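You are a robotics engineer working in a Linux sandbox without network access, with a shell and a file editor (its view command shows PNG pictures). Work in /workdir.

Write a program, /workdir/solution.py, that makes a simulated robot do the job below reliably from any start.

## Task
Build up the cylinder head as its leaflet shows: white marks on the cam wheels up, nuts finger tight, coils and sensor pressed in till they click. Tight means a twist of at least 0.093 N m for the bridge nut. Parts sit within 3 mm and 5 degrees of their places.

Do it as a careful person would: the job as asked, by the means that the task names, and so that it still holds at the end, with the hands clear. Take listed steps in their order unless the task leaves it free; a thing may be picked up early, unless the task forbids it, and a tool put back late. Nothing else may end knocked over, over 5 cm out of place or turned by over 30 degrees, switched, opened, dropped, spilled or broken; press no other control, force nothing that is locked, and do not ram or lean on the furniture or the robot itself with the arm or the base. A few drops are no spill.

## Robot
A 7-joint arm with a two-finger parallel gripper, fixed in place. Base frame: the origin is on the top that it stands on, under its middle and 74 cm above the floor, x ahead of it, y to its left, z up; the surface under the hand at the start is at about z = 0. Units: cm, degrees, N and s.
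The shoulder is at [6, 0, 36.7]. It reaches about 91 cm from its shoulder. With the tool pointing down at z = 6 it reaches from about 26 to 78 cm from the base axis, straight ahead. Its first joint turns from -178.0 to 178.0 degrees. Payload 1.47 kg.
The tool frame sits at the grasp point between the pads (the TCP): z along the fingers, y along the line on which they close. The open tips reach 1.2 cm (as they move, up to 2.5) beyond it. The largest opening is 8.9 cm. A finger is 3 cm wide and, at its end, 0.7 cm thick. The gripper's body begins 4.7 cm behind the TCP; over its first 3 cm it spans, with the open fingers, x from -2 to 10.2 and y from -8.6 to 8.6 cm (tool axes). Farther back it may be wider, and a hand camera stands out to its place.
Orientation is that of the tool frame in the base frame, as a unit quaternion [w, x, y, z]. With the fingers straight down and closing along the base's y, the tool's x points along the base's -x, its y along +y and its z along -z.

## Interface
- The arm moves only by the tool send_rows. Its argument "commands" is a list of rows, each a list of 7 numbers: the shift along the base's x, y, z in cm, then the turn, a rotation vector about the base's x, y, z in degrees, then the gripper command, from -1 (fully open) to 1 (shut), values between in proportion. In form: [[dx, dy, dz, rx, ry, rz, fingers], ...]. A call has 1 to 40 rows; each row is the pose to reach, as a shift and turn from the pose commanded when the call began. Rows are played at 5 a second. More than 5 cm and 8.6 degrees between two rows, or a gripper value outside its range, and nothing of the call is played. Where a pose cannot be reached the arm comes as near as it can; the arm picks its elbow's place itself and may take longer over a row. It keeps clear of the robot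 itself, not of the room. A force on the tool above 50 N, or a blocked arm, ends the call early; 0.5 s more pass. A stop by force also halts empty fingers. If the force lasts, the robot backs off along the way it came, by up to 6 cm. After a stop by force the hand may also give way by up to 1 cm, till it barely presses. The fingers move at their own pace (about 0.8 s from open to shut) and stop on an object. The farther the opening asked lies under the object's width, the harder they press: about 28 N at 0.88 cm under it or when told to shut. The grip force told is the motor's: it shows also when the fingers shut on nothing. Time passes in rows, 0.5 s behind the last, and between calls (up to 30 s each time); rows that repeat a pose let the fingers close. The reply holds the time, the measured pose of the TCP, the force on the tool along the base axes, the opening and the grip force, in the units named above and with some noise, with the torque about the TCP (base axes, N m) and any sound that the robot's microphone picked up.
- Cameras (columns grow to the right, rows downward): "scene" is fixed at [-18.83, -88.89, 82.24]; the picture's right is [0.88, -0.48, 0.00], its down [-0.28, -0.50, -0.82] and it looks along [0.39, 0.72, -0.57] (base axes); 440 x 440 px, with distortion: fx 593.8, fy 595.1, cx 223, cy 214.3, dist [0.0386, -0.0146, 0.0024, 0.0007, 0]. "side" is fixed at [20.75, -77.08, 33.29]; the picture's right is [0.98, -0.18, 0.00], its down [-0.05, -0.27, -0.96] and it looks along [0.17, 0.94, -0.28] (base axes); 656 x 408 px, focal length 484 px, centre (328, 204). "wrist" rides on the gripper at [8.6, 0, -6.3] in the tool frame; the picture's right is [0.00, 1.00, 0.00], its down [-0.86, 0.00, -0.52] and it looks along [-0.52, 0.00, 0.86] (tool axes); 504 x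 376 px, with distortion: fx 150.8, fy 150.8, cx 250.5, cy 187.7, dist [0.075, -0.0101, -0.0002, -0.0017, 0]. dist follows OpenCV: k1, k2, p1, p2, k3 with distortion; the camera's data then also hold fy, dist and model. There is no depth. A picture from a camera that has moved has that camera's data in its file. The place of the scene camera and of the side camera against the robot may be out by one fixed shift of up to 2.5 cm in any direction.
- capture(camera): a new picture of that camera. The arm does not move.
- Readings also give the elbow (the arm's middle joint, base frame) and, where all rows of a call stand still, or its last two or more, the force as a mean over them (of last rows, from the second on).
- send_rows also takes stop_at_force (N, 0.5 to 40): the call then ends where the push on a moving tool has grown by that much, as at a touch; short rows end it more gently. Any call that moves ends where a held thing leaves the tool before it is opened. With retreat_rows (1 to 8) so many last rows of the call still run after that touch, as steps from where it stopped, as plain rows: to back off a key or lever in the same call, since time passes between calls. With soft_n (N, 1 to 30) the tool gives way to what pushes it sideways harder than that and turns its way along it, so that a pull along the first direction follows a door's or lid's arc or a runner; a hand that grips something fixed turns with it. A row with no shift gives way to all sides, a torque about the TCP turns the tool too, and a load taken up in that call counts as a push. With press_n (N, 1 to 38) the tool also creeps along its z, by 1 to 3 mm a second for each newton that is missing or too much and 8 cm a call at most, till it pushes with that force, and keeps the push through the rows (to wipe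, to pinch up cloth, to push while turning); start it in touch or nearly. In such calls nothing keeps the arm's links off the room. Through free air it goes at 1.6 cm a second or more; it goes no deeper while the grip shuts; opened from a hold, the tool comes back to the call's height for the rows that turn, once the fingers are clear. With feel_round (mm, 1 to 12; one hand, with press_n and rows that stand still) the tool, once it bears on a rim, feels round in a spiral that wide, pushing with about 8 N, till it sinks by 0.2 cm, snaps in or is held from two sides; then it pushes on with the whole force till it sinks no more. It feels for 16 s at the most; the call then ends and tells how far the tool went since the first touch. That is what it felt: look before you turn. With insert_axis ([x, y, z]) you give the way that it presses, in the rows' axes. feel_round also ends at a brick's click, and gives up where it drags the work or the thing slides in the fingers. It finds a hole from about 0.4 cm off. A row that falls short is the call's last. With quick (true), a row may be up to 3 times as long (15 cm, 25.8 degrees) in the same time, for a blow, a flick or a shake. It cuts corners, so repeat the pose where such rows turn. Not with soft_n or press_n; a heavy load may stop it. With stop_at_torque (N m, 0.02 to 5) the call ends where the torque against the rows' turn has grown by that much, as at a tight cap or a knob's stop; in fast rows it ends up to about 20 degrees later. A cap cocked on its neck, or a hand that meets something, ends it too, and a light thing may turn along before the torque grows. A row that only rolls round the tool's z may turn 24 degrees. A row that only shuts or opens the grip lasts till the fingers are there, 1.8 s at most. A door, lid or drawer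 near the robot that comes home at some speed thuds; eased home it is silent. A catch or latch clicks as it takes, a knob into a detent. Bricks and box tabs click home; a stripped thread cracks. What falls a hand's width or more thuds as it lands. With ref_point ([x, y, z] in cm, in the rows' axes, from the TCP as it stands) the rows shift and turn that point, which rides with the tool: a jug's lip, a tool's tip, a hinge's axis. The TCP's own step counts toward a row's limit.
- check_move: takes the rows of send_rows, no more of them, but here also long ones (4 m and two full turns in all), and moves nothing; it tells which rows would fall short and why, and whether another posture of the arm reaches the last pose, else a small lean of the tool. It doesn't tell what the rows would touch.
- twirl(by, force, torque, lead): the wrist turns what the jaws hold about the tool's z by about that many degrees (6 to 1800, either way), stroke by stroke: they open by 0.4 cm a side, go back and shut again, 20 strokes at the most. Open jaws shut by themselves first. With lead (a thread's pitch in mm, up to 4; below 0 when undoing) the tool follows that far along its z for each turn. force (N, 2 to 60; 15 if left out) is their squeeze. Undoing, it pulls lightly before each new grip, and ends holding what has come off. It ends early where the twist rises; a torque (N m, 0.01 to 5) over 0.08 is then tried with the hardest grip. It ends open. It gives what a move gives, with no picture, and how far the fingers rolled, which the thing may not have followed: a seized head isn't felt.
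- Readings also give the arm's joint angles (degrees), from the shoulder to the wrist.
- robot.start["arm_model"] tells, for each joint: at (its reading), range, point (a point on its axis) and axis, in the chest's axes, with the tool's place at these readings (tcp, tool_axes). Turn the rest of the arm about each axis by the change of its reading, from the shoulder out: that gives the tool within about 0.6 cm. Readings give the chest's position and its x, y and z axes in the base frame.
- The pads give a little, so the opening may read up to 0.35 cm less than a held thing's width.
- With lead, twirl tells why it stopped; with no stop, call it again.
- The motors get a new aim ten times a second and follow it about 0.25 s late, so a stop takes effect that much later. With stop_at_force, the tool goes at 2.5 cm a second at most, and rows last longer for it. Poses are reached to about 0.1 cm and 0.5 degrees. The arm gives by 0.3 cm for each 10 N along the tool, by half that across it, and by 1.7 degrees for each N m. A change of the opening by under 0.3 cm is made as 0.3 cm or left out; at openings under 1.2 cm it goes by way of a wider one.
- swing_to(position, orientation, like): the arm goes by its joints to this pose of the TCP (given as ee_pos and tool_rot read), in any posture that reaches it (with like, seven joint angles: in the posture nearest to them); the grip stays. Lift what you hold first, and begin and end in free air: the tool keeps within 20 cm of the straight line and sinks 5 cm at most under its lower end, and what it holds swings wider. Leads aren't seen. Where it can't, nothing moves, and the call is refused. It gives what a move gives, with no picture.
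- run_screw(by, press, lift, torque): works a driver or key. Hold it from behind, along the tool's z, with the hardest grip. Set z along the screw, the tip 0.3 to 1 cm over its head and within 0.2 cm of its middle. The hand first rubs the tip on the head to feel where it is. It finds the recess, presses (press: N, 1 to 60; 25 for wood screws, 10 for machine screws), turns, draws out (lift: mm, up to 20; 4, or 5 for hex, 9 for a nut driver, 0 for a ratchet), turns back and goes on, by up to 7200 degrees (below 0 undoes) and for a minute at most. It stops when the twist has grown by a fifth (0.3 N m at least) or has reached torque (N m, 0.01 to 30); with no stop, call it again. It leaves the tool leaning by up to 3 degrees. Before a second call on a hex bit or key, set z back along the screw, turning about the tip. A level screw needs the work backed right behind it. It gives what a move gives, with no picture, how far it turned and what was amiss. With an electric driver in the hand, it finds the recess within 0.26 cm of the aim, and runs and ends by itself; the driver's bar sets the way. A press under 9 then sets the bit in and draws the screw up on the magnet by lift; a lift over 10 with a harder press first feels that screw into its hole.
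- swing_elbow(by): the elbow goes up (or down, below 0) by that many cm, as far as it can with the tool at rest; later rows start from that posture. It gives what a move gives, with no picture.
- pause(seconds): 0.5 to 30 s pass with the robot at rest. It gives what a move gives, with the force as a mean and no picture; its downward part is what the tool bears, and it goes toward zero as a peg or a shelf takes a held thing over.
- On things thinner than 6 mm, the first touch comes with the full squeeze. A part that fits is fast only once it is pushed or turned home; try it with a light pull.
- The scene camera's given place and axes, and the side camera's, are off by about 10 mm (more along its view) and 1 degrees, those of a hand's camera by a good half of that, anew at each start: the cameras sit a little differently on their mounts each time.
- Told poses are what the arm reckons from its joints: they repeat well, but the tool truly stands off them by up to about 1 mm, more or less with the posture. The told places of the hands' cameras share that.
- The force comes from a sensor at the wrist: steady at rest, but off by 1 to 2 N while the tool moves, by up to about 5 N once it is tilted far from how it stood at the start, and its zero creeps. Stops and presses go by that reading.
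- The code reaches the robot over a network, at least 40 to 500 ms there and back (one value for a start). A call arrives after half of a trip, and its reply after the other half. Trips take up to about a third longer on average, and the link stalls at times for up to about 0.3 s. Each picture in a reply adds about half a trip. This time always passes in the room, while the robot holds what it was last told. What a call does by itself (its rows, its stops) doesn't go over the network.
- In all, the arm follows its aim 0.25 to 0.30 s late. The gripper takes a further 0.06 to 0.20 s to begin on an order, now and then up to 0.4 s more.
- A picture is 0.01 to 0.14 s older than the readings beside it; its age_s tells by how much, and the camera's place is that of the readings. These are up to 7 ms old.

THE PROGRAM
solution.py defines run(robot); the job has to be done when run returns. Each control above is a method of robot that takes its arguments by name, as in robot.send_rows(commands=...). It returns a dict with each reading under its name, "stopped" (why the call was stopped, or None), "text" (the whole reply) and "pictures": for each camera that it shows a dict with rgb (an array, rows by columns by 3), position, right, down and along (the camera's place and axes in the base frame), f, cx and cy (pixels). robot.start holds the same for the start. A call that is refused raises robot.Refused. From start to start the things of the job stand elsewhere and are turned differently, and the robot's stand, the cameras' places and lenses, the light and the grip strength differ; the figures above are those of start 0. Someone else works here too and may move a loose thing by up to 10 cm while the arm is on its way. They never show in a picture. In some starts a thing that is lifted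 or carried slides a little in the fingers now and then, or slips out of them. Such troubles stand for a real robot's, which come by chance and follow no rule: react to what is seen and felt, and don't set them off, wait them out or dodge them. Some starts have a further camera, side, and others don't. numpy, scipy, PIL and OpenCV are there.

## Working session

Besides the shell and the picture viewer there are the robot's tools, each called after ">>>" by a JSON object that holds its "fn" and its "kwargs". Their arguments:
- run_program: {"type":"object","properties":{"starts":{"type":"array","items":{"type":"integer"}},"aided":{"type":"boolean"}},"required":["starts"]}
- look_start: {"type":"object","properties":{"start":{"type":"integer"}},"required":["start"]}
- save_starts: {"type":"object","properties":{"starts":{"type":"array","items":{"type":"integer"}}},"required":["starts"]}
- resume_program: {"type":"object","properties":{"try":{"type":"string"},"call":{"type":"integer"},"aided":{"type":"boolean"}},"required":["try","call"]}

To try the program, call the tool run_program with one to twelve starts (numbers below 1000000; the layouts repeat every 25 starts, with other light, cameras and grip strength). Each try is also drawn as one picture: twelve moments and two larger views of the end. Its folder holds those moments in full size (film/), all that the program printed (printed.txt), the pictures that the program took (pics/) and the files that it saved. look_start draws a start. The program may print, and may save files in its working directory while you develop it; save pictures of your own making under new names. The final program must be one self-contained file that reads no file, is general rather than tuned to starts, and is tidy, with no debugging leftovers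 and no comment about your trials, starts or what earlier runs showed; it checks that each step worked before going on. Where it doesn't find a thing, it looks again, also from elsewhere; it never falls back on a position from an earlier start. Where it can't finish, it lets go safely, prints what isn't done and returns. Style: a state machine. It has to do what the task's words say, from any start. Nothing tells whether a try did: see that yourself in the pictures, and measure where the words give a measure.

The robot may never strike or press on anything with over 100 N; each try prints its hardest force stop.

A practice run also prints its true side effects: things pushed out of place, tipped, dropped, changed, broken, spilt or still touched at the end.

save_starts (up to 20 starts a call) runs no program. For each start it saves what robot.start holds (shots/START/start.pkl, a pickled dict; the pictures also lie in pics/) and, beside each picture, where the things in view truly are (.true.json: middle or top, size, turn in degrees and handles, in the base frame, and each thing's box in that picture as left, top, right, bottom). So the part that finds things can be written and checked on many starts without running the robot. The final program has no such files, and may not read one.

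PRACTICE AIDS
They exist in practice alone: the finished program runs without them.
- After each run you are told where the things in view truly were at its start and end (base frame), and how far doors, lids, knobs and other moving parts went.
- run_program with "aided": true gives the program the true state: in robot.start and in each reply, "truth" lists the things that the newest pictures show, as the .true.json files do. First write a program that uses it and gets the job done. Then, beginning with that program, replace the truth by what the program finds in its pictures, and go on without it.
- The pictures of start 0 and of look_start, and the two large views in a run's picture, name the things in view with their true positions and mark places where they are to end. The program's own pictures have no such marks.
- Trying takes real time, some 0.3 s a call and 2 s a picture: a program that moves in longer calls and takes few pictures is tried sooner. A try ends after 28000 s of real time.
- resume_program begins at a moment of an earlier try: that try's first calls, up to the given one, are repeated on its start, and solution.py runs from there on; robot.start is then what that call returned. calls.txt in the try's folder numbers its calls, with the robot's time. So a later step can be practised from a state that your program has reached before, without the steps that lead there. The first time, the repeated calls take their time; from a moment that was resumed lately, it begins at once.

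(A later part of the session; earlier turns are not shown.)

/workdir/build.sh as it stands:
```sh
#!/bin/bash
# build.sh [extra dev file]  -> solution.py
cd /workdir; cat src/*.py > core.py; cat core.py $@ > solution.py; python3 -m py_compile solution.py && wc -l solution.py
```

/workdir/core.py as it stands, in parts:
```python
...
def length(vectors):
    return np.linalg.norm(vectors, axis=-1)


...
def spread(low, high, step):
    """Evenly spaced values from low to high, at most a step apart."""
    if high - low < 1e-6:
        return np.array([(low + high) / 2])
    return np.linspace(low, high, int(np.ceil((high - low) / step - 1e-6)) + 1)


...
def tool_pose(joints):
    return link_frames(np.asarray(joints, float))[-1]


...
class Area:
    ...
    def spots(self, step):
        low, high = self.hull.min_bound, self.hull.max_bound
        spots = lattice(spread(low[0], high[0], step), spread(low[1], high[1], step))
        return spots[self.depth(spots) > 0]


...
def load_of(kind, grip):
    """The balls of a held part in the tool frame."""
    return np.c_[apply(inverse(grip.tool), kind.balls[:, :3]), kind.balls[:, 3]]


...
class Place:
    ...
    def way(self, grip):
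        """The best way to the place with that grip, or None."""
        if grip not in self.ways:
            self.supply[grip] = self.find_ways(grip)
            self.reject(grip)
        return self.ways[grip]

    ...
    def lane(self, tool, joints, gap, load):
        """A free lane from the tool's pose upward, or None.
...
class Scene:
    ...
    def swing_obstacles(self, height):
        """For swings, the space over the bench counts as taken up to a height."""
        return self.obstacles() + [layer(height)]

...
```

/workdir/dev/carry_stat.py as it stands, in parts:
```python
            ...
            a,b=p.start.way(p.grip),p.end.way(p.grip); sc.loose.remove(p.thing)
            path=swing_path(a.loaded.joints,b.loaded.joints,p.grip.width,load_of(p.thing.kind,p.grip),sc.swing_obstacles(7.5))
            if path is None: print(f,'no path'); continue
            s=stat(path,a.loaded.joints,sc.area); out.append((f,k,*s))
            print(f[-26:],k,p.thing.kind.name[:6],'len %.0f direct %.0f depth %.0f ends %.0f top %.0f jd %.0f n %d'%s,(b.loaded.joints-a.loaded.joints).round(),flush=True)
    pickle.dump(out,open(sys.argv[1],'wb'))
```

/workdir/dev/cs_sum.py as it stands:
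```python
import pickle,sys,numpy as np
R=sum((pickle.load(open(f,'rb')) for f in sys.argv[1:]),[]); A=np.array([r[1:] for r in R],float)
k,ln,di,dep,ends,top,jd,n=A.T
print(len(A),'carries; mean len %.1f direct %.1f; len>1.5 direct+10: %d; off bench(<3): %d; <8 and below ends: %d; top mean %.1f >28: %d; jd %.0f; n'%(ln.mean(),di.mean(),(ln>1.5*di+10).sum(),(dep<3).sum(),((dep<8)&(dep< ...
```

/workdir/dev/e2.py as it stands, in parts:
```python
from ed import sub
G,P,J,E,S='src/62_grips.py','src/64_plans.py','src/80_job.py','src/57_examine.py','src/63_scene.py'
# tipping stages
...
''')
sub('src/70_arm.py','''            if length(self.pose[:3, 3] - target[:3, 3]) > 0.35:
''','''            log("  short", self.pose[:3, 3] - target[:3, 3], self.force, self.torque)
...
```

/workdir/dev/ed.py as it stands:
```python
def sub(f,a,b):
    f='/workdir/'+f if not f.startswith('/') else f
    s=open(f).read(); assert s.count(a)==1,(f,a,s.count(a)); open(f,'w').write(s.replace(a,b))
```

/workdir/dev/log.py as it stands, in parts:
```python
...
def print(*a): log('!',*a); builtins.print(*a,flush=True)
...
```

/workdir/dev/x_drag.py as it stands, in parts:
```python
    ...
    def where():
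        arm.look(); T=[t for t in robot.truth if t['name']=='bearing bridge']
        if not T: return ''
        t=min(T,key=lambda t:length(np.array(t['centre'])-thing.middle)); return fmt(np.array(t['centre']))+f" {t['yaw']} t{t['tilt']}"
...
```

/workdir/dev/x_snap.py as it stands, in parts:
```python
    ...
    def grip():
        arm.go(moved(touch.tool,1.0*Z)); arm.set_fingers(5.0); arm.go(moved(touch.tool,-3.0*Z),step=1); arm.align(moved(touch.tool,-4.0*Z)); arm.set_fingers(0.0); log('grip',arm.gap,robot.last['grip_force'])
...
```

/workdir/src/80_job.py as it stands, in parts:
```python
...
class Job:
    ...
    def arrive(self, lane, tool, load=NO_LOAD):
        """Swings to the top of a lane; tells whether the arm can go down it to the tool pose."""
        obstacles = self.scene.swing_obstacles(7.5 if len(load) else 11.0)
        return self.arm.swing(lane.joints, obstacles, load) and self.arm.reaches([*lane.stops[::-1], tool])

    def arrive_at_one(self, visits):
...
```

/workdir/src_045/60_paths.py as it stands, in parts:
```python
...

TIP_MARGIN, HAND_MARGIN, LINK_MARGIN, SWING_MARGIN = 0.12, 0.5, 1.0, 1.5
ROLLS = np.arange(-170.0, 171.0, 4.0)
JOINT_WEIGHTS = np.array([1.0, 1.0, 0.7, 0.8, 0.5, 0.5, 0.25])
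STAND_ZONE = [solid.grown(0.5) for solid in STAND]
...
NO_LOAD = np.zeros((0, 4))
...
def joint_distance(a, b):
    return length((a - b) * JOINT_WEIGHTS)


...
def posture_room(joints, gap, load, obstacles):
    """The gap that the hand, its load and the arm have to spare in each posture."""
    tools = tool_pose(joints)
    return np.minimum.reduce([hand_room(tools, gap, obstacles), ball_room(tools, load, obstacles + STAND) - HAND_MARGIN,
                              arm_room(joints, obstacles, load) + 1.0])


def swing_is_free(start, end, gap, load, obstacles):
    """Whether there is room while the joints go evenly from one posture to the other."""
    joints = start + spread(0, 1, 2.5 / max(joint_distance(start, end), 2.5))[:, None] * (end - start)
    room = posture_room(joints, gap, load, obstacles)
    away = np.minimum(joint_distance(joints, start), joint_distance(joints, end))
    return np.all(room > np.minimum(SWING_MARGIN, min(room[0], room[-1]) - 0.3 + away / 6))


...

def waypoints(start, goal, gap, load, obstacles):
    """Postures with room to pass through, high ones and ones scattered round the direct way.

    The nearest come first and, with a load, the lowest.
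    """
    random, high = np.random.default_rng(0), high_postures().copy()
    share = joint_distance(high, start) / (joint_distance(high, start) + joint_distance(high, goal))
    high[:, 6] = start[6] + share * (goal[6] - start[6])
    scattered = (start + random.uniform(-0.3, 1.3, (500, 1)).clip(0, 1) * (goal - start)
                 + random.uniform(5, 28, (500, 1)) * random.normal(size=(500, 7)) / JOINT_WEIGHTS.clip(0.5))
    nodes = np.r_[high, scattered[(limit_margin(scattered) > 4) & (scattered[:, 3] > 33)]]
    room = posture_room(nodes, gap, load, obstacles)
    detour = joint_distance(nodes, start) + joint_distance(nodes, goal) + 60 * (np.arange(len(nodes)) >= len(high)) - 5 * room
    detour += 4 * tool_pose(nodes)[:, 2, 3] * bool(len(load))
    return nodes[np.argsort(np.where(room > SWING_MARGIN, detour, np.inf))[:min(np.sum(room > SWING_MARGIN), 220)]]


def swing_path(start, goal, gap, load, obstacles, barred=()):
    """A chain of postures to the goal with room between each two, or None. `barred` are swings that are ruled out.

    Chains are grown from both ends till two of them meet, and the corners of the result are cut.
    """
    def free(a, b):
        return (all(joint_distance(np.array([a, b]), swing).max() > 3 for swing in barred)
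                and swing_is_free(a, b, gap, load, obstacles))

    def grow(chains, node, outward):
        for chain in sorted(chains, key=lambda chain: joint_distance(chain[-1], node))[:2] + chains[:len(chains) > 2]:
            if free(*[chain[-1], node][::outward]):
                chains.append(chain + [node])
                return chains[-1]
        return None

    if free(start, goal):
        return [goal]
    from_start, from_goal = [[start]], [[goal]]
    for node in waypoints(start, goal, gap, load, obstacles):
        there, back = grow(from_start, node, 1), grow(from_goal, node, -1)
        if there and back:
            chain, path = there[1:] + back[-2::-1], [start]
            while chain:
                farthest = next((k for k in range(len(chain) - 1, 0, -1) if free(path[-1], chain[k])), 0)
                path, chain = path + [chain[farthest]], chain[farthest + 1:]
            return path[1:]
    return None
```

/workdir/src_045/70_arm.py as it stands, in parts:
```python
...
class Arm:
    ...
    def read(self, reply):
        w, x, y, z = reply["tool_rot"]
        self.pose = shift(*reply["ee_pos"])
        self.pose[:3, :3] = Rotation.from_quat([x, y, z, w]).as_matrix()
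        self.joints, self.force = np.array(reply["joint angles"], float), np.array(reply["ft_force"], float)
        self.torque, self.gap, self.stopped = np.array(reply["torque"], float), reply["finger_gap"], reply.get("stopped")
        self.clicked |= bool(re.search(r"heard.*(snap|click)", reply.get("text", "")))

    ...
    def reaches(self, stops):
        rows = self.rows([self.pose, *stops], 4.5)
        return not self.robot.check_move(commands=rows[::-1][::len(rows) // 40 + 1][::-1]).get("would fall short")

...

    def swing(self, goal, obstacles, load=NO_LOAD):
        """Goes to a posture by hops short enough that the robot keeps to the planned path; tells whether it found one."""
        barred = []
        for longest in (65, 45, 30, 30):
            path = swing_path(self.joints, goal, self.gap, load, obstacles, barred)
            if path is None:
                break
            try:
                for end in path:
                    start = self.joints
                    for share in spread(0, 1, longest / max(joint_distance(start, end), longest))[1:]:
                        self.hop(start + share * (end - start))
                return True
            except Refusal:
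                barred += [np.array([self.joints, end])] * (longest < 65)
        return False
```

```bash
cd /workdir; cat src/10_geometry.py | sed -n 1,110p
```

```text
# ---------------------------------------------------------------------------------------------------------
# Poses (4 x 4 matrices, or stacks of them) and solids
# ---------------------------------------------------------------------------------------------------------

def shift(x=0.0, y=0.0, z=0.0):
    x, y, z = np.broadcast_arrays(x, y, z)
    pose = np.tile(np.eye(4), x.shape + (1, 1))
    pose[..., :3, 3] = np.stack([x, y, z], -1)
    return pose


def turn(axis, degrees=1.0):
    """A turn about an axis through the origin; the axis's length scales the angle."""
    vector = np.radians(degrees)[..., None] * np.asarray(axis, float)
    pose = np.tile(np.eye(4), vector.shape[:-1] + (1, 1))
    pose[..., :3, :3] = Rotation.from_rotvec(vector.reshape(-1, 3)).as_matrix().reshape(pose[..., :3, :3].shape)
    return pose


def inverse(pose):
    return np.linalg.inv(pose)


def apply(pose, points):
    return np.asarray(points, float) @ np.swapaxes(pose[..., :3, :3], -1, -2) + (
        pose[..., None, :3, 3] if np.ndim(points) > 1 else pose[..., :3, 3])


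def moved(pose, offset):
    """The pose shifted along the base axes."""
    return shift(*np.moveaxis(np.asarray(offset, float), -1, 0)) @ pose


def circled(pose, point, degrees):
    """The pose turned clockwise, as seen from above, round the upright line through a point."""
    return moved(turn(-Z, degrees) @ moved(pose, -point), point)


def turn_between(start, end):
    """Rotation vector, in degrees about the base axes, that leads from one pose to the other."""
    return Rotation.from_matrix(end[..., :3, :3] @ np.swapaxes(start[..., :3, :3], -1, -2)).as_rotvec(degrees=True)


def blend(start, end, shares):
    """Poses on the straight way between two poses."""
    shares = np.asarray(shares, float)
    poses = turn(turn_between(start, end), shares) @ start
    poses[..., :3, 3] = start[:3, 3] + shares[..., None] * (end[:3, 3] - start[:3, 3])
    return poses


def length(vectors):
    return np.linalg.norm(vectors, axis=-1)


def unit(vectors):
    return vectors / np.maximum(length(vectors), 1e-9)[..., None]


def wrap(degrees, period=360.0):
    return (degrees + period / 2) % period - period / 2


def heading(vector):
    return np.degrees(np.arctan2(vector[..., 1], vector[..., 0]))


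def angle_between(a, b):
    return np.degrees(np.arccos(np.clip(np.sum(unit(a) * unit(b), -1), -1, 1)))


def spread(low, high, step):
    """Evenly spaced values from low to high, at most a step apart."""
    if high - low < 1e-6:
        return np.array([(low + high) / 2])
    return np.linspace(low, high, int(np.ceil((high - low) / step - 1e-6)) + 1)


def product(*axes):
    """All combinations of the given values, as one flat array for each axis."""
    return [values.ravel() for values in np.meshgrid(*axes, indexing="ij")]


@dataclass
class Solid:
    """A box, or a cylinder round its own z axis, centred on its pose."""
    pose: np.ndarray
    half: np.ndarray
    round: bool = False

    @property
    def extent(self):
        """Half the size of the box along the frame's axes that holds it."""
        return np.abs(self.pose[:3, :3]) @ self.half

    def at(self, pose):
        return Solid(pose @ self.pose, self.half, self.round)

    def grown(self, margin):
        return Solid(self.pose, self.half + margin, self.round)

    def local(self, points):
        return (points - self.pose[:3, 3]) @ self.pose[:3, :3]

    def distance(self, points):
        """Signed distance of the points from the surface."""
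        local = np.abs(self.local(points))
        if self.round:
```

```bash
cd /workdir; python3 - <<'E'
import glob,numpy as np
d=[]
for f in glob.glob('runs/048_*/calls.txt'):
    R=[l.split() for l in open(f) if l[0].isdigit() or l.strip()[0].isdigit()]
    for a,b,c in zip(R,R[1:],R[2:]):
        if b[3]=='swing_to' and c[3]=='swing_to': d.append(float(c[1])-float(b[1]))
print(np.percentile(d,[0,1,10,25,50,75,90,99,100]))
E
grep -h -E "^(CARRY|INSERT)" runs/048_start305/log.txt | head -8
```

```text
[0.9   1.188 1.5   1.7   2.1   2.5   2.8   3.8   4.3  ]
CARRY #114 t208 cpu32 m212
INSERT #119 t213 cpu32 m212
CARRY #160 t273 cpu32 m212
INSERT #165 t281 cpu32 m212
CARRY #206 t340 cpu33 m212
INSERT #211 t345 cpu33 m212
CARRY #251 t403 cpu34 m212
INSERT #256 t408 cpu34 m212
```

```bash
cd /workdir; grep -nE '^!' runs/048_start302/log.txt | cut -c1-150; n=$(grep -n "thread did not take" runs/048_start302/log.txt | head -1 | cut -d: -f1); sed -n "$((n-22)),$((n+62))p" runs/048_start302/log.txt | cut -c1-170
```

```text
163:! push: the bridge was pushed out, to be gripped
178:! push: the bridge was pushed out, to be gripped
193:! push: the bridge was pushed out, to be gripped
495:! start_nut: the nut's thread did not take
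504:! insert: the nut did not go in
513:! insert: the nut did not go in
653:! The cylinder head is built up.
  hand now 1606 0.70 1.44 
  down [0.04 -0.03 0.02] stopped in row 14: the force on the tool changed by as much as was asked; the commanded pose now lies on the row's line, as far along as the tool
CHOOSE #1616 t2422 cpu98 m308
  plan 15 nut [35.1 -32.9 0.68]  1.11 w 1.40 lean 0 0
PICK #1616 t2422 cpu98 m308
  confirm 0.76 0.98 [35.2 -33.1 0.68] [0.06 -0.13 0.00] 
  confirm 0.71 1.00 [35.2 -33.1 0.68] [0.00 0.02 0.00] 
  shut 1.44 1.40 [-0.07 -0.04 0.04] [-0.30 -0.20 0.30]
  hand ref 1634 0.72 1.44 
CARRY #1637 t2450 cpu98 m308
  hand now 1639 0.71 1.44 
INSERT #1641 t2452 cpu98 m308
  hand now 1643 0.67 1.44 
  hand now 1647 0.68 1.44 
  head 0.55 [-0.04 0.05 0.02] 
  lowered True 0.10 [0.10 0.30 0.20] 1.31
START_NUT #1652 t2464 cpu98 m308
  thread False 0.02 0.51 [0.20 0.70 0.10] 1.31
  thread False 0.00 0.55 [0.40 0.40 0.00] 1.31
  thread False -0.02 0.49 [0.40 0.20 0.10] 1.31
  thread False -0.03 0.48 [-0.30 0.40 0.40] 1.31
  thread False -0.01 0.49 [-0.10 -0.10 0.20] 1.31
! start_nut: the nut's thread did not take
RECOVER #1694 t2528 cpu99 m308
CARRY #1698 t2533 cpu99 m308
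  hand now 1700 0.22 SLID [-0.01 0.08 0.43] [-0.74 0.45 0.01] 1.31 
INSERT #1702 t2535 cpu99 m308
  hand now 1704 0.62 1.31 
  hand now 1708 0.61 1.31 
  head 0.55 [-0.03 0.04 -0.01] 
  lowered True 0.55 [-0.10 0.20 0.70] 1.31
! insert: the nut did not go in
RECOVER #1715 t2548 cpu99 m308
CARRY #1719 t2552 cpu99 m308
  hand now 1721 0.62 1.31 
INSERT #1723 t2554 cpu99 m308
  hand now 1725 0.61 1.31 
  hand now 1729 0.58 1.31 
  head 0.57 [-0.03 0.04 0.01] 
  lowered True 0.50 [-0.20 0.40 0.60] 1.31
! insert: the nut did not go in
RECOVER #1736 t2567 cpu99 m308
CARRY #1740 t2572 cpu99 m308
  hand now 1742 0.57 1.31 
SET_DOWN #1744 t2574 cpu99 m308
  hand now 1748 0.57 1.31 
  down [0.01 -0.01 0.49] stopped in row 8: the force on the tool changed by as much as was asked; the commanded pose now lies on the row's line, as far along as the tool 
CHOOSE #1758 t2593 cpu99 m308
  plan 15 nut [32.6 -32.9 0.68]  1.11 w 1.40 lean 0 0
PICK #1758 t2593 cpu99 m308
  confirm 0.62 0.98 [33.1 -32.7 0.68] [0.46 0.27 0.00] 
  confirm 0.64 1.00 [33.1 -32.6 0.68] [0.02 0.03 0.00] 
  shut 1.28 1.40 [-0.02 -0.06 -0.03] [0.30 0.40 0.10]
  hand ref 1776 0.74 1.28 
CARRY #1779 t2619 cpu100 m308
  hand now 1781 0.69 1.28 
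INSERT #1783 t2622 cpu100 m308
  hand now 1785 0.68 1.28 
  hand now 1789 0.66 1.28 
  head 0.55 [-0.05 0.05 0.01] 
  lowered True 0.03 [0.70 0.40 0.60] 1.28
START_NUT #1796 t2635 cpu100 m308
  thread True -0.07 -0.07 [0.30 0.20 0.20] 1.48
TIGHTEN #1801 t2642 cpu100 m308
  room -90.00 40.00 [-16.40 -11.00 5.80 162.6 2.60 27.8 126.4]
  stroke 100.00 40.00 0.01 [0.40 -2.70 -0.10] 1.48 0 15.23 [4.70 165.7]
  stroke 220.00 40.00 -0.01 [-2.30 -1.30 1.60] 1.48 0 15.19 [4.80 165.8]
  stroke 340.00 40.00 -0.01 [-1.80 -1.90 0.50] 1.48 0 15.12 [5.30 164.7]
  stroke 460.00 40.00 0.00 [-2.60 -0.10 1.30] 1.48 0 15.16 [5.30 164.8]
  stroke 580.00 40.00 -0.02 [0.40 0.80 0.30] 1.48 0 15.06 [5.20 164.9]
  stroke 700.00 40.00 -0.01 [0.30 0.50 0.40] 1.48 0 15.06 [3.90 166.0]
  stroke 820.00 40.00 -0.02 [0.40 0.30 0.50] 1.44 0 14.97 [4.30 165.8]
  stroke 940.00 40.00 -0.01 [0.20 -0.10 0.10] 1.31 0 14.97 [4.80 165.2]
  stroke 1060.00 40.00 -0.01 [0.40 0.00 0.40] 1.28 0 14.93 [4.70 165.4]
  stroke 1180.00 40.00 -0.01 [0.30 0.30 0.60] 1.28 0 14.87 [4.90 165.3]
  stroke 1300.00 40.00 -0.01 [0.30 -0.30 0.20] 1.28 0 14.83 [5.00 165.1]
  stroke 1420.00 40.00 -0.01 [0.30 0.20 0.60] 1.28 0 14.88 [3.20 166.6]
  stroke 1540.00 40.00 -0.02 [0.20 0.20 0.50] 1.28 0 14.79 [3.70 165.9]
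  stroke 1660.00 40.00 -0.02 [-2.80 -0.70 1.60] 1.28 0 14.75 [3.90 166.0]
  stroke 1780.00 40.00 0.02 [0.70 -2.40 2.80] 1.28 0 14.78 [4.30 166.1]
  stroke 1900.00 40.00 -0.01 [0.10 0.40 0.50] 1.28 0 14.66 [4.70 165.3]
  stroke 2020.00 40.00 -0.02 [0.10 0.10 0.40] 1.28 0 14.63 [5.10 165.0]
    stopped send_rows 1891 stopped in row 16: the torque grew by the amount asked; the commanded pose is now the measured one [35.9 -5.79 14.58] 1.28
  stroke 2128.65 28.65 -0.05 [0.80 -0.90 0.20] 1.31 16 14.58 [4.90 153.4]
  stroke 2131.15 31.15 0.12 [0.50 3.10 0.50] 1.31 15 14.57 [5.10 155.4]
```

```bash
cd /workdir; n=$(grep -n "thread did not take" runs/048_start303/log.txt | head -1 | cut -d: -f1); sed -n "$((n-22)),$((n+45))p" runs/048_start303/log.txt | cut -c1-170; cat src/75_nut.py
```

```text
  mark in -0.03 0.83 
  mark ex 0.82 0.91 
CHOOSE #766 t1077 cpu49 m210
  plan 12 nut [44.2 17.02 0.68]  1.15 w 1.40 lean 0 0
PICK #766 t1077 cpu50 m210
  confirm 0.78 0.98 [44.3 17.02 0.68] [0.03 -0.00 0.00] 
  confirm 0.73 1.00 [44.2 17.06 0.68] [-0.01 0.04 0.00] 
  shut 1.43 1.40 [0.01 0.03 0.03] [0.00 -0.10 0.20]
  hand ref 786 0.52 1.43 
CARRY #789 t1110 cpu50 m210
  hand now 791 0.58 1.43 
INSERT #793 t1113 cpu50 m210
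  hand now 795 0.73 1.43 
  hand now 799 0.68 1.43 
  head 0.61 [0.01 -0.05 0.03] 
  lowered True 0.14 [-0.10 0.20 0.10] 1.33
START_NUT #806 t1128 cpu50 m210
  thread False 0.00 0.51 [0.00 0.00 -0.30] 1.33
  thread False 0.00 0.54 [-0.30 0.10 -0.30] 1.27
  thread False 0.00 0.40 [-0.30 0.20 -0.20] 1.27
  thread False -0.04 0.45 [-0.20 0.20 -0.10] 1.27
  thread False -0.01 0.47 [0.00 0.10 -0.20] 1.27
! start_nut: the nut's thread did not take
RECOVER #850 t1196 cpu50 m210
CARRY #854 t1202 cpu50 m210
  hand now 856 0.28 SLID [0.01 0.00 -0.87] [0.10 1.01 0.01] 1.27 
INSERT #858 t1205 cpu50 m210
  hand now 860 0.52 1.27 
  hand now 864 0.50 SLID [0.22 0.41 0.71] [2.20 -0.85 -0.00] 1.27 
! insert: the nut slid in the fingers
RECOVER #864 t1211 cpu50 m210
CARRY #867 t1215 cpu50 m210
  hand now 869 0.72 1.27 
INSERT #871 t1218 cpu51 m210
  hand now 873 0.71 1.27 
  hand now 877 0.75 1.27 
  head 0.61 [0.01 -0.10 -0.02] 
  lowered True -0.07 [0.30 0.20 0.10] 1.27
START_NUT #884 t1232 cpu51 m210
  thread True -0.01 -0.01 [0.70 1.00 0.30] 1.49
TIGHTEN #889 t1239 cpu51 m210
  room -90.00 90.00 [58.5 -7.30 9.30 157.9 3.70 30.6 38.3]
  stroke 150.00 90.00 -0.03 [1.40 1.00 0.00] 1.49 0 15.32 [9.10 123.7]
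  stroke 330.00 90.00 -0.01 [2.40 1.30 -0.20] 1.33 0 15.32 [9.10 123.6]
  stroke 510.00 90.00 -0.01 [0.50 -2.30 0.60] 1.27 0 15.24 [8.80 123.8]
  stroke 690.00 90.00 -0.01 [0.90 0.70 -0.10] 1.33 0 15.17 [8.90 124.0]
  stroke 870.00 90.00 -0.02 [0.80 -2.40 0.30] 1.27 0 15.08 [8.40 123.9]
  stroke 1050.00 90.00 -0.02 [1.10 0.40 0.10] 1.27 0 15.00 [8.60 124.0]
  stroke 1230.00 90.00 -0.01 [1.10 0.30 0.10] 1.27 0 15.00 [8.30 124.2]
  stroke 1410.00 90.00 -0.02 [-0.20 -0.10 0.00] 1.33 0 14.96 [8.70 123.8]
  stroke 1590.00 90.00 -0.02 [0.70 0.10 0.00] 1.33 0 14.90 [8.70 123.8]
  stroke 1770.00 90.00 -0.02 [0.60 0.20 0.10] 1.27 0 14.81 [8.40 123.9]
  stroke 1950.00 90.00 -0.00 [-2.60 1.80 0.00] 1.27 0 14.78 [10.10 123.0]
    stopped send_rows 949 stopped in row 23: the torque grew by the amount asked; the commanded pose is now the measured one [18.40 30.3 14.72] 1.27
  stroke 2126.40 86.40 -0.02 [-0.70 0.50 -0.10] 1.27 16 14.72 [8.50 120.7]
  stroke 2128.90 88.90 0.02 [-2.80 0.60 -0.10] 1.33 15 14.72 [8.60 122.9]
  stroke 2131.40 -87.50 0.03 [-0.20 -0.20 -0.10] 1.33 14 14.78 [0.50 -46.9]
  stroke 2133.90 -85.00 0.15 [-0.60 0.10 -0.10] 1.33 13 14.78 [0.70 -44.7]
CHECK #964 t1433 cpu51 m210
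  head 0.69 [-0.01 -0.07 -0.07] 
  check 1 0.69 [0.02 0.11 -0.48] 0.00 
  head 0.57 [0.03 -0.01 0.06] 
  check 2 0.61 [0.09 0.05 0.07] 0.00 
READ_MARKS #983 t1461 cpu51 m210
  mark in 1.08 0.82 
  mark ex -0.15 0.93 
CHOOSE #992 t1473 cpu52 m210
  plan 13 nut [35.4 -22.2 0.68]  1.13 w 1.40 lean 0 0


# ---------------------------------------------------------------------------------------------------------
# Screwing a nut on
# ---------------------------------------------------------------------------------------------------------

NUT_TWIST, NUT_PITCH, NUT_TRAVEL = 0.135, 0.125, 0.72
GIVE = 0.015  # how far the arm yields, in cm for each N


class Strokes:
    """Turns a held nut round its stud, stroke by stroke.

    Angles count clockwise from the tool's first pose. `turned` is how far the nut has come along with the fingers.
    """

    def __init__(self, arm, axis, obstacles):
        self.arm, self.axis, self.held_as = arm, axis, moved(arm.pose, -axis)
        self.low, self.high = turning_room(arm.pose, arm.joints, axis, NUT_OPENING, obstacles)
        self.aim, self.turned, self.idle_twist = arm.pose, 0.0, None

    @property
    def angle(self):
        return -turn_between(self.held_as, self.aim)[2]

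    def twist(self):
        """The torque with which the nut resists, in N m, as read at rest."""
        self.arm.rest()
        return self.arm.torque[2] + np.cross(self.arm.pose[:3, 3] - self.axis, self.arm.force)[2] / 100 - (self.idle_twist or 0.0)

    def go(self, angle, **options):
        """Turns the tool, following the thread down if it grips; tells whether nothing stopped it."""
        start, gripping = self.angle, not self.arm.opening
        angles = np.linspace(start, angle, int(abs(angle - start) / 8) + 2)[1:]
        sunk = np.clip((self.turned + gripping * (angles - start)) * NUT_PITCH / 360, 0, NUT_TRAVEL)
        poses = moved(turn(-Z, angles) @ self.held_as, self.axis - np.outer(sunk, Z))
        arrived = self.arm.sweep([self.aim, *poses], **options)
        self.aim = poses[-1] if arrived else self.arm.pose
        self.turned += gripping * (self.angle - start)
        return arrived

    def regrip(self):
        """Takes the nut anew, as many flats back as there is room for."""
        self.arm.set_fingers(NUT_OPENING)
        self.go(max(self.angle - 60 * max((self.angle - self.low + 3) // 60, 1), self.low))
        self.idle_twist = self.twist() if self.idle_twist is None else self.idle_twist
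        self.arm.set_fingers(0.0)

    def tighten(self):
        """Runs the nut down and, where it resists, goes on little by little; tells whether it has taken the full twist."""
        arm, short_turns = self.arm, 0
        self.regrip()
        for _ in range(150):
            if self.angle > self.high - 2:
                self.regrip()
            if arm.gap < 1.0 or self.turned > 1.5 * 360 * NUT_TRAVEL / NUT_PITCH:
                break
            if short_turns:
                self.go(self.angle + 2.5)
                short_turns -= 1
            elif not self.go(self.high, stop_at_torque=0.1):
                short_turns = 16
            twist = self.twist()
            log("  stroke", self.turned, self.angle, twist, arm.force, arm.gap, short_turns, arm.pose[2, 3], arm.joints[[4, 6]])
            if twist > NUT_TWIST and self.turned > 0.5 * 360 * NUT_TRAVEL / NUT_PITCH:
                return True
            short_turns = max(short_turns, 4 * (twist > 0.05))
            self.axis = self.axis + 0.5 * GIVE * arm.force * [1, 1, 0]
        return False
```

```bash
cd /workdir; cp -r src src_048; cat dev/ed.py; cat > dev/e_bench.py <<'E'
from ed import sub
sub('src/60_paths.py','''TIP_MARGIN, HAND_MARGIN, LINK_MARGIN, SWING_MARGIN = 0.12, 0.5, 1.0, 1.5
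''','''TIP_MARGIN, HAND_MARGIN, LINK_MARGIN, SWING_MARGIN = 0.12, 0.5, 1.0, 1.5
BENCH_RIM = 14.0  # parts are carried at least so far from the bench's edge, where that can be done
''')
sub('src/60_paths.py','''def swing_is_free(start, end, gap, load, obstacles):
    """Whether there is room while the joints go evenly from one posture to the other."""
    joints = start + spread(0, 1, 2.5 / max(joint_distance(start, end), 2.5))[:, None] * (end - start)
    room = posture_room(joints, gap, load, obstacles)
''','''def swing_is_free(start, end, gap, load, obstacles, bench):
    """Whether there is room while the joints go evenly from one posture to the other, with the tool over the `bench`, if given."""
    joints = start + spread(0, 1, 2.5 / max(joint_distance(start, end), 2.5))[:, None] * (end - start)
    if bench:
        depth = bench.depth(tool_pose(joints)[:, :3, 3])
        if depth.min() < min(BENCH_RIM, depth[0], depth[-1]) - 2:
            return False
    room = posture_room(joints, gap, load, obstacles)
''')
sub('src/60_paths.py','''def waypoints(start, goal, gap, load, obstacles):
    """Postures with room to pass through, high ones and ones scattered round the direct way.

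    The nearest come first and, with a load, the lowest.
    """''','''def waypoints(start, goal, gap, load, obstacles, bench):
    """Postures with room to pass through, high ones and ones scattered round the direct way.

    The nearest come first and, with a load, those that keep its way short and low.
    """''')
sub('src/60_paths.py','''    room = posture_room(nodes, gap, load, obstacles)
    detour = joint_distance(nodes, start) + joint_distance(nodes, goal) + 60 * (np.arange(len(nodes)) >= len(high)) - 5 * room
    detour += 4 * tool_pose(nodes)[:, 2, 3] * bool(len(load))
    return nodes[np.argsort(np.where(room > SWING_MARGIN, detour, np.inf))[:min(np.sum(room > SWING_MARGIN), 220)]]
''','''    room, spots, ends = posture_room(nodes, gap, load, obstacles), tool_pose(nodes)[:, :3, 3], tool_pose([start, goal])[:, :3, 3]
    detour = joint_distance(nodes, start) + joint_distance(nodes, goal) + 60 * (np.arange(len(nodes)) >= len(high)) - 5 * room
    detour += (4 * spots[:, 2] + 3 * length(spots[:, None] - ends).sum(1)) * bool(len(load))
    usable = (room > SWING_MARGIN) & (not bench or bench.depth(spots) > min(BENCH_RIM, *bench.depth(ends)))
    return nodes[usable][np.argsort(detour[usable])[:220]]
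''')
sub('src/60_paths.py','''def swing_path(start, goal, gap, load, obstacles, barred=()):''','''def swing_path(start, goal, gap, load, obstacles, bench=None, barred=()):''')
sub('src/60_paths.py','''and swing_is_free(a, b, gap, load, obstacles))''','''and swing_is_free(a, b, gap, load, obstacles, bench))''')
sub('src/60_paths.py','''in waypoints(start, goal, gap, load, obstacles):''','''in waypoints(start, goal, gap, load, obstacles, bench):''')
sub('src/70_arm.py','''    def swing(self, goal, obstacles, load=NO_LOAD):''','''    def swing(self, goal, obstacles, load=NO_LOAD, bench=None):''')
sub('src/70_arm.py','''load, obstacles, barred)''','''load, obstacles, bench, barred)''')
sub('src/80_job.py','''        obstacles = self.scene.swing_obstacles(7.5 if len(load) else 11.0)
        return self.arm.swing(lane.joints, obstacles, load) and self.arm.reaches([*lane.stops[::-1], tool])
''','''        arm, obstacles = self.arm, self.scene.swing_obstacles(7.5 if len(load) else 11.0)
        over_bench = len(load) and arm.swing(lane.joints, obstacles, load, self.scene.area)
        return (over_bench or arm.swing(lane.joints, obstacles, load)) and arm.reaches([*lane.stops[::-1], tool])
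''')
E
cd dev && python3 e_bench.py && cd .. && ./build.sh dev/log.py && python3 - <<'E'
import re
s=open('/workdir/dev/carry_stat.py').read()
s=s.replace("path=swing_path(a.loaded.joints,b.loaded.joints,p.grip.width,load_of(p.thing.kind,p.grip),sc.swing_obstacles(7.5))","A=(a.loaded.joints,b.loaded.joints,p.grip.width,load_of(p.thing.kind,p.grip),sc.swing_obstacles(7.5)); t0=time.time(); path=swing_path(*A,sc.area); free=path is None; path=path or swing_path(*A); t0=time.time()-t0")
s=s.replace(".round(),flush=True)",".round(),'FREE'*free,'%.1fs'%t0,flush=True)")
open('/workdir/dev/carry_stat.py','w').write(s)
E
export OMP_NUM_THREADS=1
(cd dev; python3 carry_stat.py /tmp/cs_a2.pkl ../runs/048_start305 ../runs/048_start302 ../runs/048_start223 ../runs/048_start300 > /tmp/cs_a2.txt 2>&1 &  python3 carry_stat.py /tmp/cs_b2.pkl ../runs/048_start303 ../runs/048_start307 ../runs/048_start308 ../runs/048_start310 > /tmp/cs_b2.txt 2>&1; wait); python3 dev/cs_sum.py /tmp/cs_a2.pkl /tmp/cs_b2.pkl; cat /tmp/cs_a2.txt /tmp/cs_b2.txt | awk '{for(i=1;i<=NF;i++) {if($i=="depth") d=$(i+1); if($i=="len") l=$(i+1); if($i=="direct") r=$(i+1)}; if(d<6||l>1.5*r+10||/FREE/) print}' | cut -c1-170
```

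```text
def sub(f,a,b):
    f='/workdir/'+f if not f.startswith('/') else f
    s=open(f).read(); assert s.count(a)==1,(f,a,s.count(a)); open(f,'w').write(s.replace(a,b))
3050 solution.py
169 carries; mean len 45.5 direct 37.5; len>1.5 direct+10: 13; off bench(<3): 0; <8 and below ends: 0; top mean 20.9 >28: 7; jd 98; n [ 0 73 70 21  5]
/048_start305/state465.pkl 6 tappet len 39 direct 14 depth 30 ends 30 top 19 jd 164 n 3 [ -73.  -43.  101.    1.  135.   72. -172.]  0.5s
/048_start305/state475.pkl 6 tappet len 39 direct 14 depth 30 ends 30 top 19 jd 164 n 3 [ -73.  -43.  101.    1.  135.   72. -172.]  0.5s
048_start302/state1967.pkl 16 coil len 82 direct 45 depth 21 ends 21 top 27 jd 172 n 4 [ -26.  -19.   -1.   82. -127. -139.  -41.]  0.9s
048_start302/state2053.pkl 17 coil len 39 direct 17 depth 25 ends 26 top 25 jd 85 n 3 [-16.  16.  -0. -26.   6.  66. 125.]  0.4s
/048_start223/state412.pkl 7 tappet len 48 direct 15 depth 24 ends 28 top 21 jd 112 n 2 [ 27. -17.   8.  -2. 141.  80. 104.]  0.1s
048_start223/state1127.pkl 14 nut len 54 direct 8 depth 23 ends 30 top 22 jd 235 n 3 [-135.  -69.  154.   12.  163.   91.  -61.]  0.7s
048_start223/state1343.pkl 15 nut len 105 direct 57 depth 16 ends 21 top 21 jd 247 n 4 [135.  -9.  -1.  31. 129.  -1. -15.]  0.8s
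048_start300/state1498.pkl 15 nut len 77 direct 36 depth 16 ends 17 top 27 jd 189 n 2 [151.  -4. -38. -18. 163. -64.  81.]  0.1s
048_start300/state1980.pkl 18 sensor len 87 direct 45 depth 14 ends 14 top 21 jd 167 n 3 [-123.    8.   -0.   -4.   42.   82.   11.]  0.7s
048_start300/state1986.pkl 18 sensor len 86 direct 45 depth 15 ends 15 top 21 jd 152 n 3 [-106.    7.  -15.   -3.   41.   82.   24.]  0.7s
048_start307/state1761.pkl 16 coil len 73 direct 67 depth 5 ends 5 top 25 jd 140 n 2 [ 94. -20.  -1.  23.  -6.  33. 161.]  0.3s
048_start307/state1898.pkl 17 coil len 69 direct 38 depth 16 ends 18 top 30 jd 191 n 4 [ 66.  -6.  -1. -11. 123. 127. -59.]  0.3s
048_start307/state2008.pkl 18 sensor len 83 direct 42 depth 6 ends 6 top 21 jd 181 n 2 [ 84. -86.   2.  63. 152. 132.  23.]  0.2s
/048_start308/state228.pkl 3 tappet len 65 direct 59 depth 4 ends 4 top 20 jd 107 n 2 [ 91. -29.   0.  35.  -0.  -6.   4.]  0.1s
048_start308/state1331.pkl 15 nut len 89 direct 47 depth 19 ends 19 top 25 jd 109 n 1 [-39. -34. -37.  21. 163. -70. -80.]  0.0s
```

```bash
cd /workdir; ./build.sh dev/log.py; grep -n "^RESUME" solution.py; python3 -c "import ast;ast.parse(open('solution.py').read())"; awk 'length>134' src/*.py | cut -c1-160
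```

```text
3050 solution.py
3039:RESUME=None
        log("head", share, scene.head.pose[:2, 3], heading(scene.head.pose[:3, 0]), arm.camera.correction[:3, 3], turn_between(np.eye(4), arm.camera.correction)
        log("  check", len(views), seen.score, (inverse(frame) @ seen.pose)[:3, 3], turn_between(np.eye(4), inverse(frame) @ seen.pose)[0], log_truth(self, thin
```

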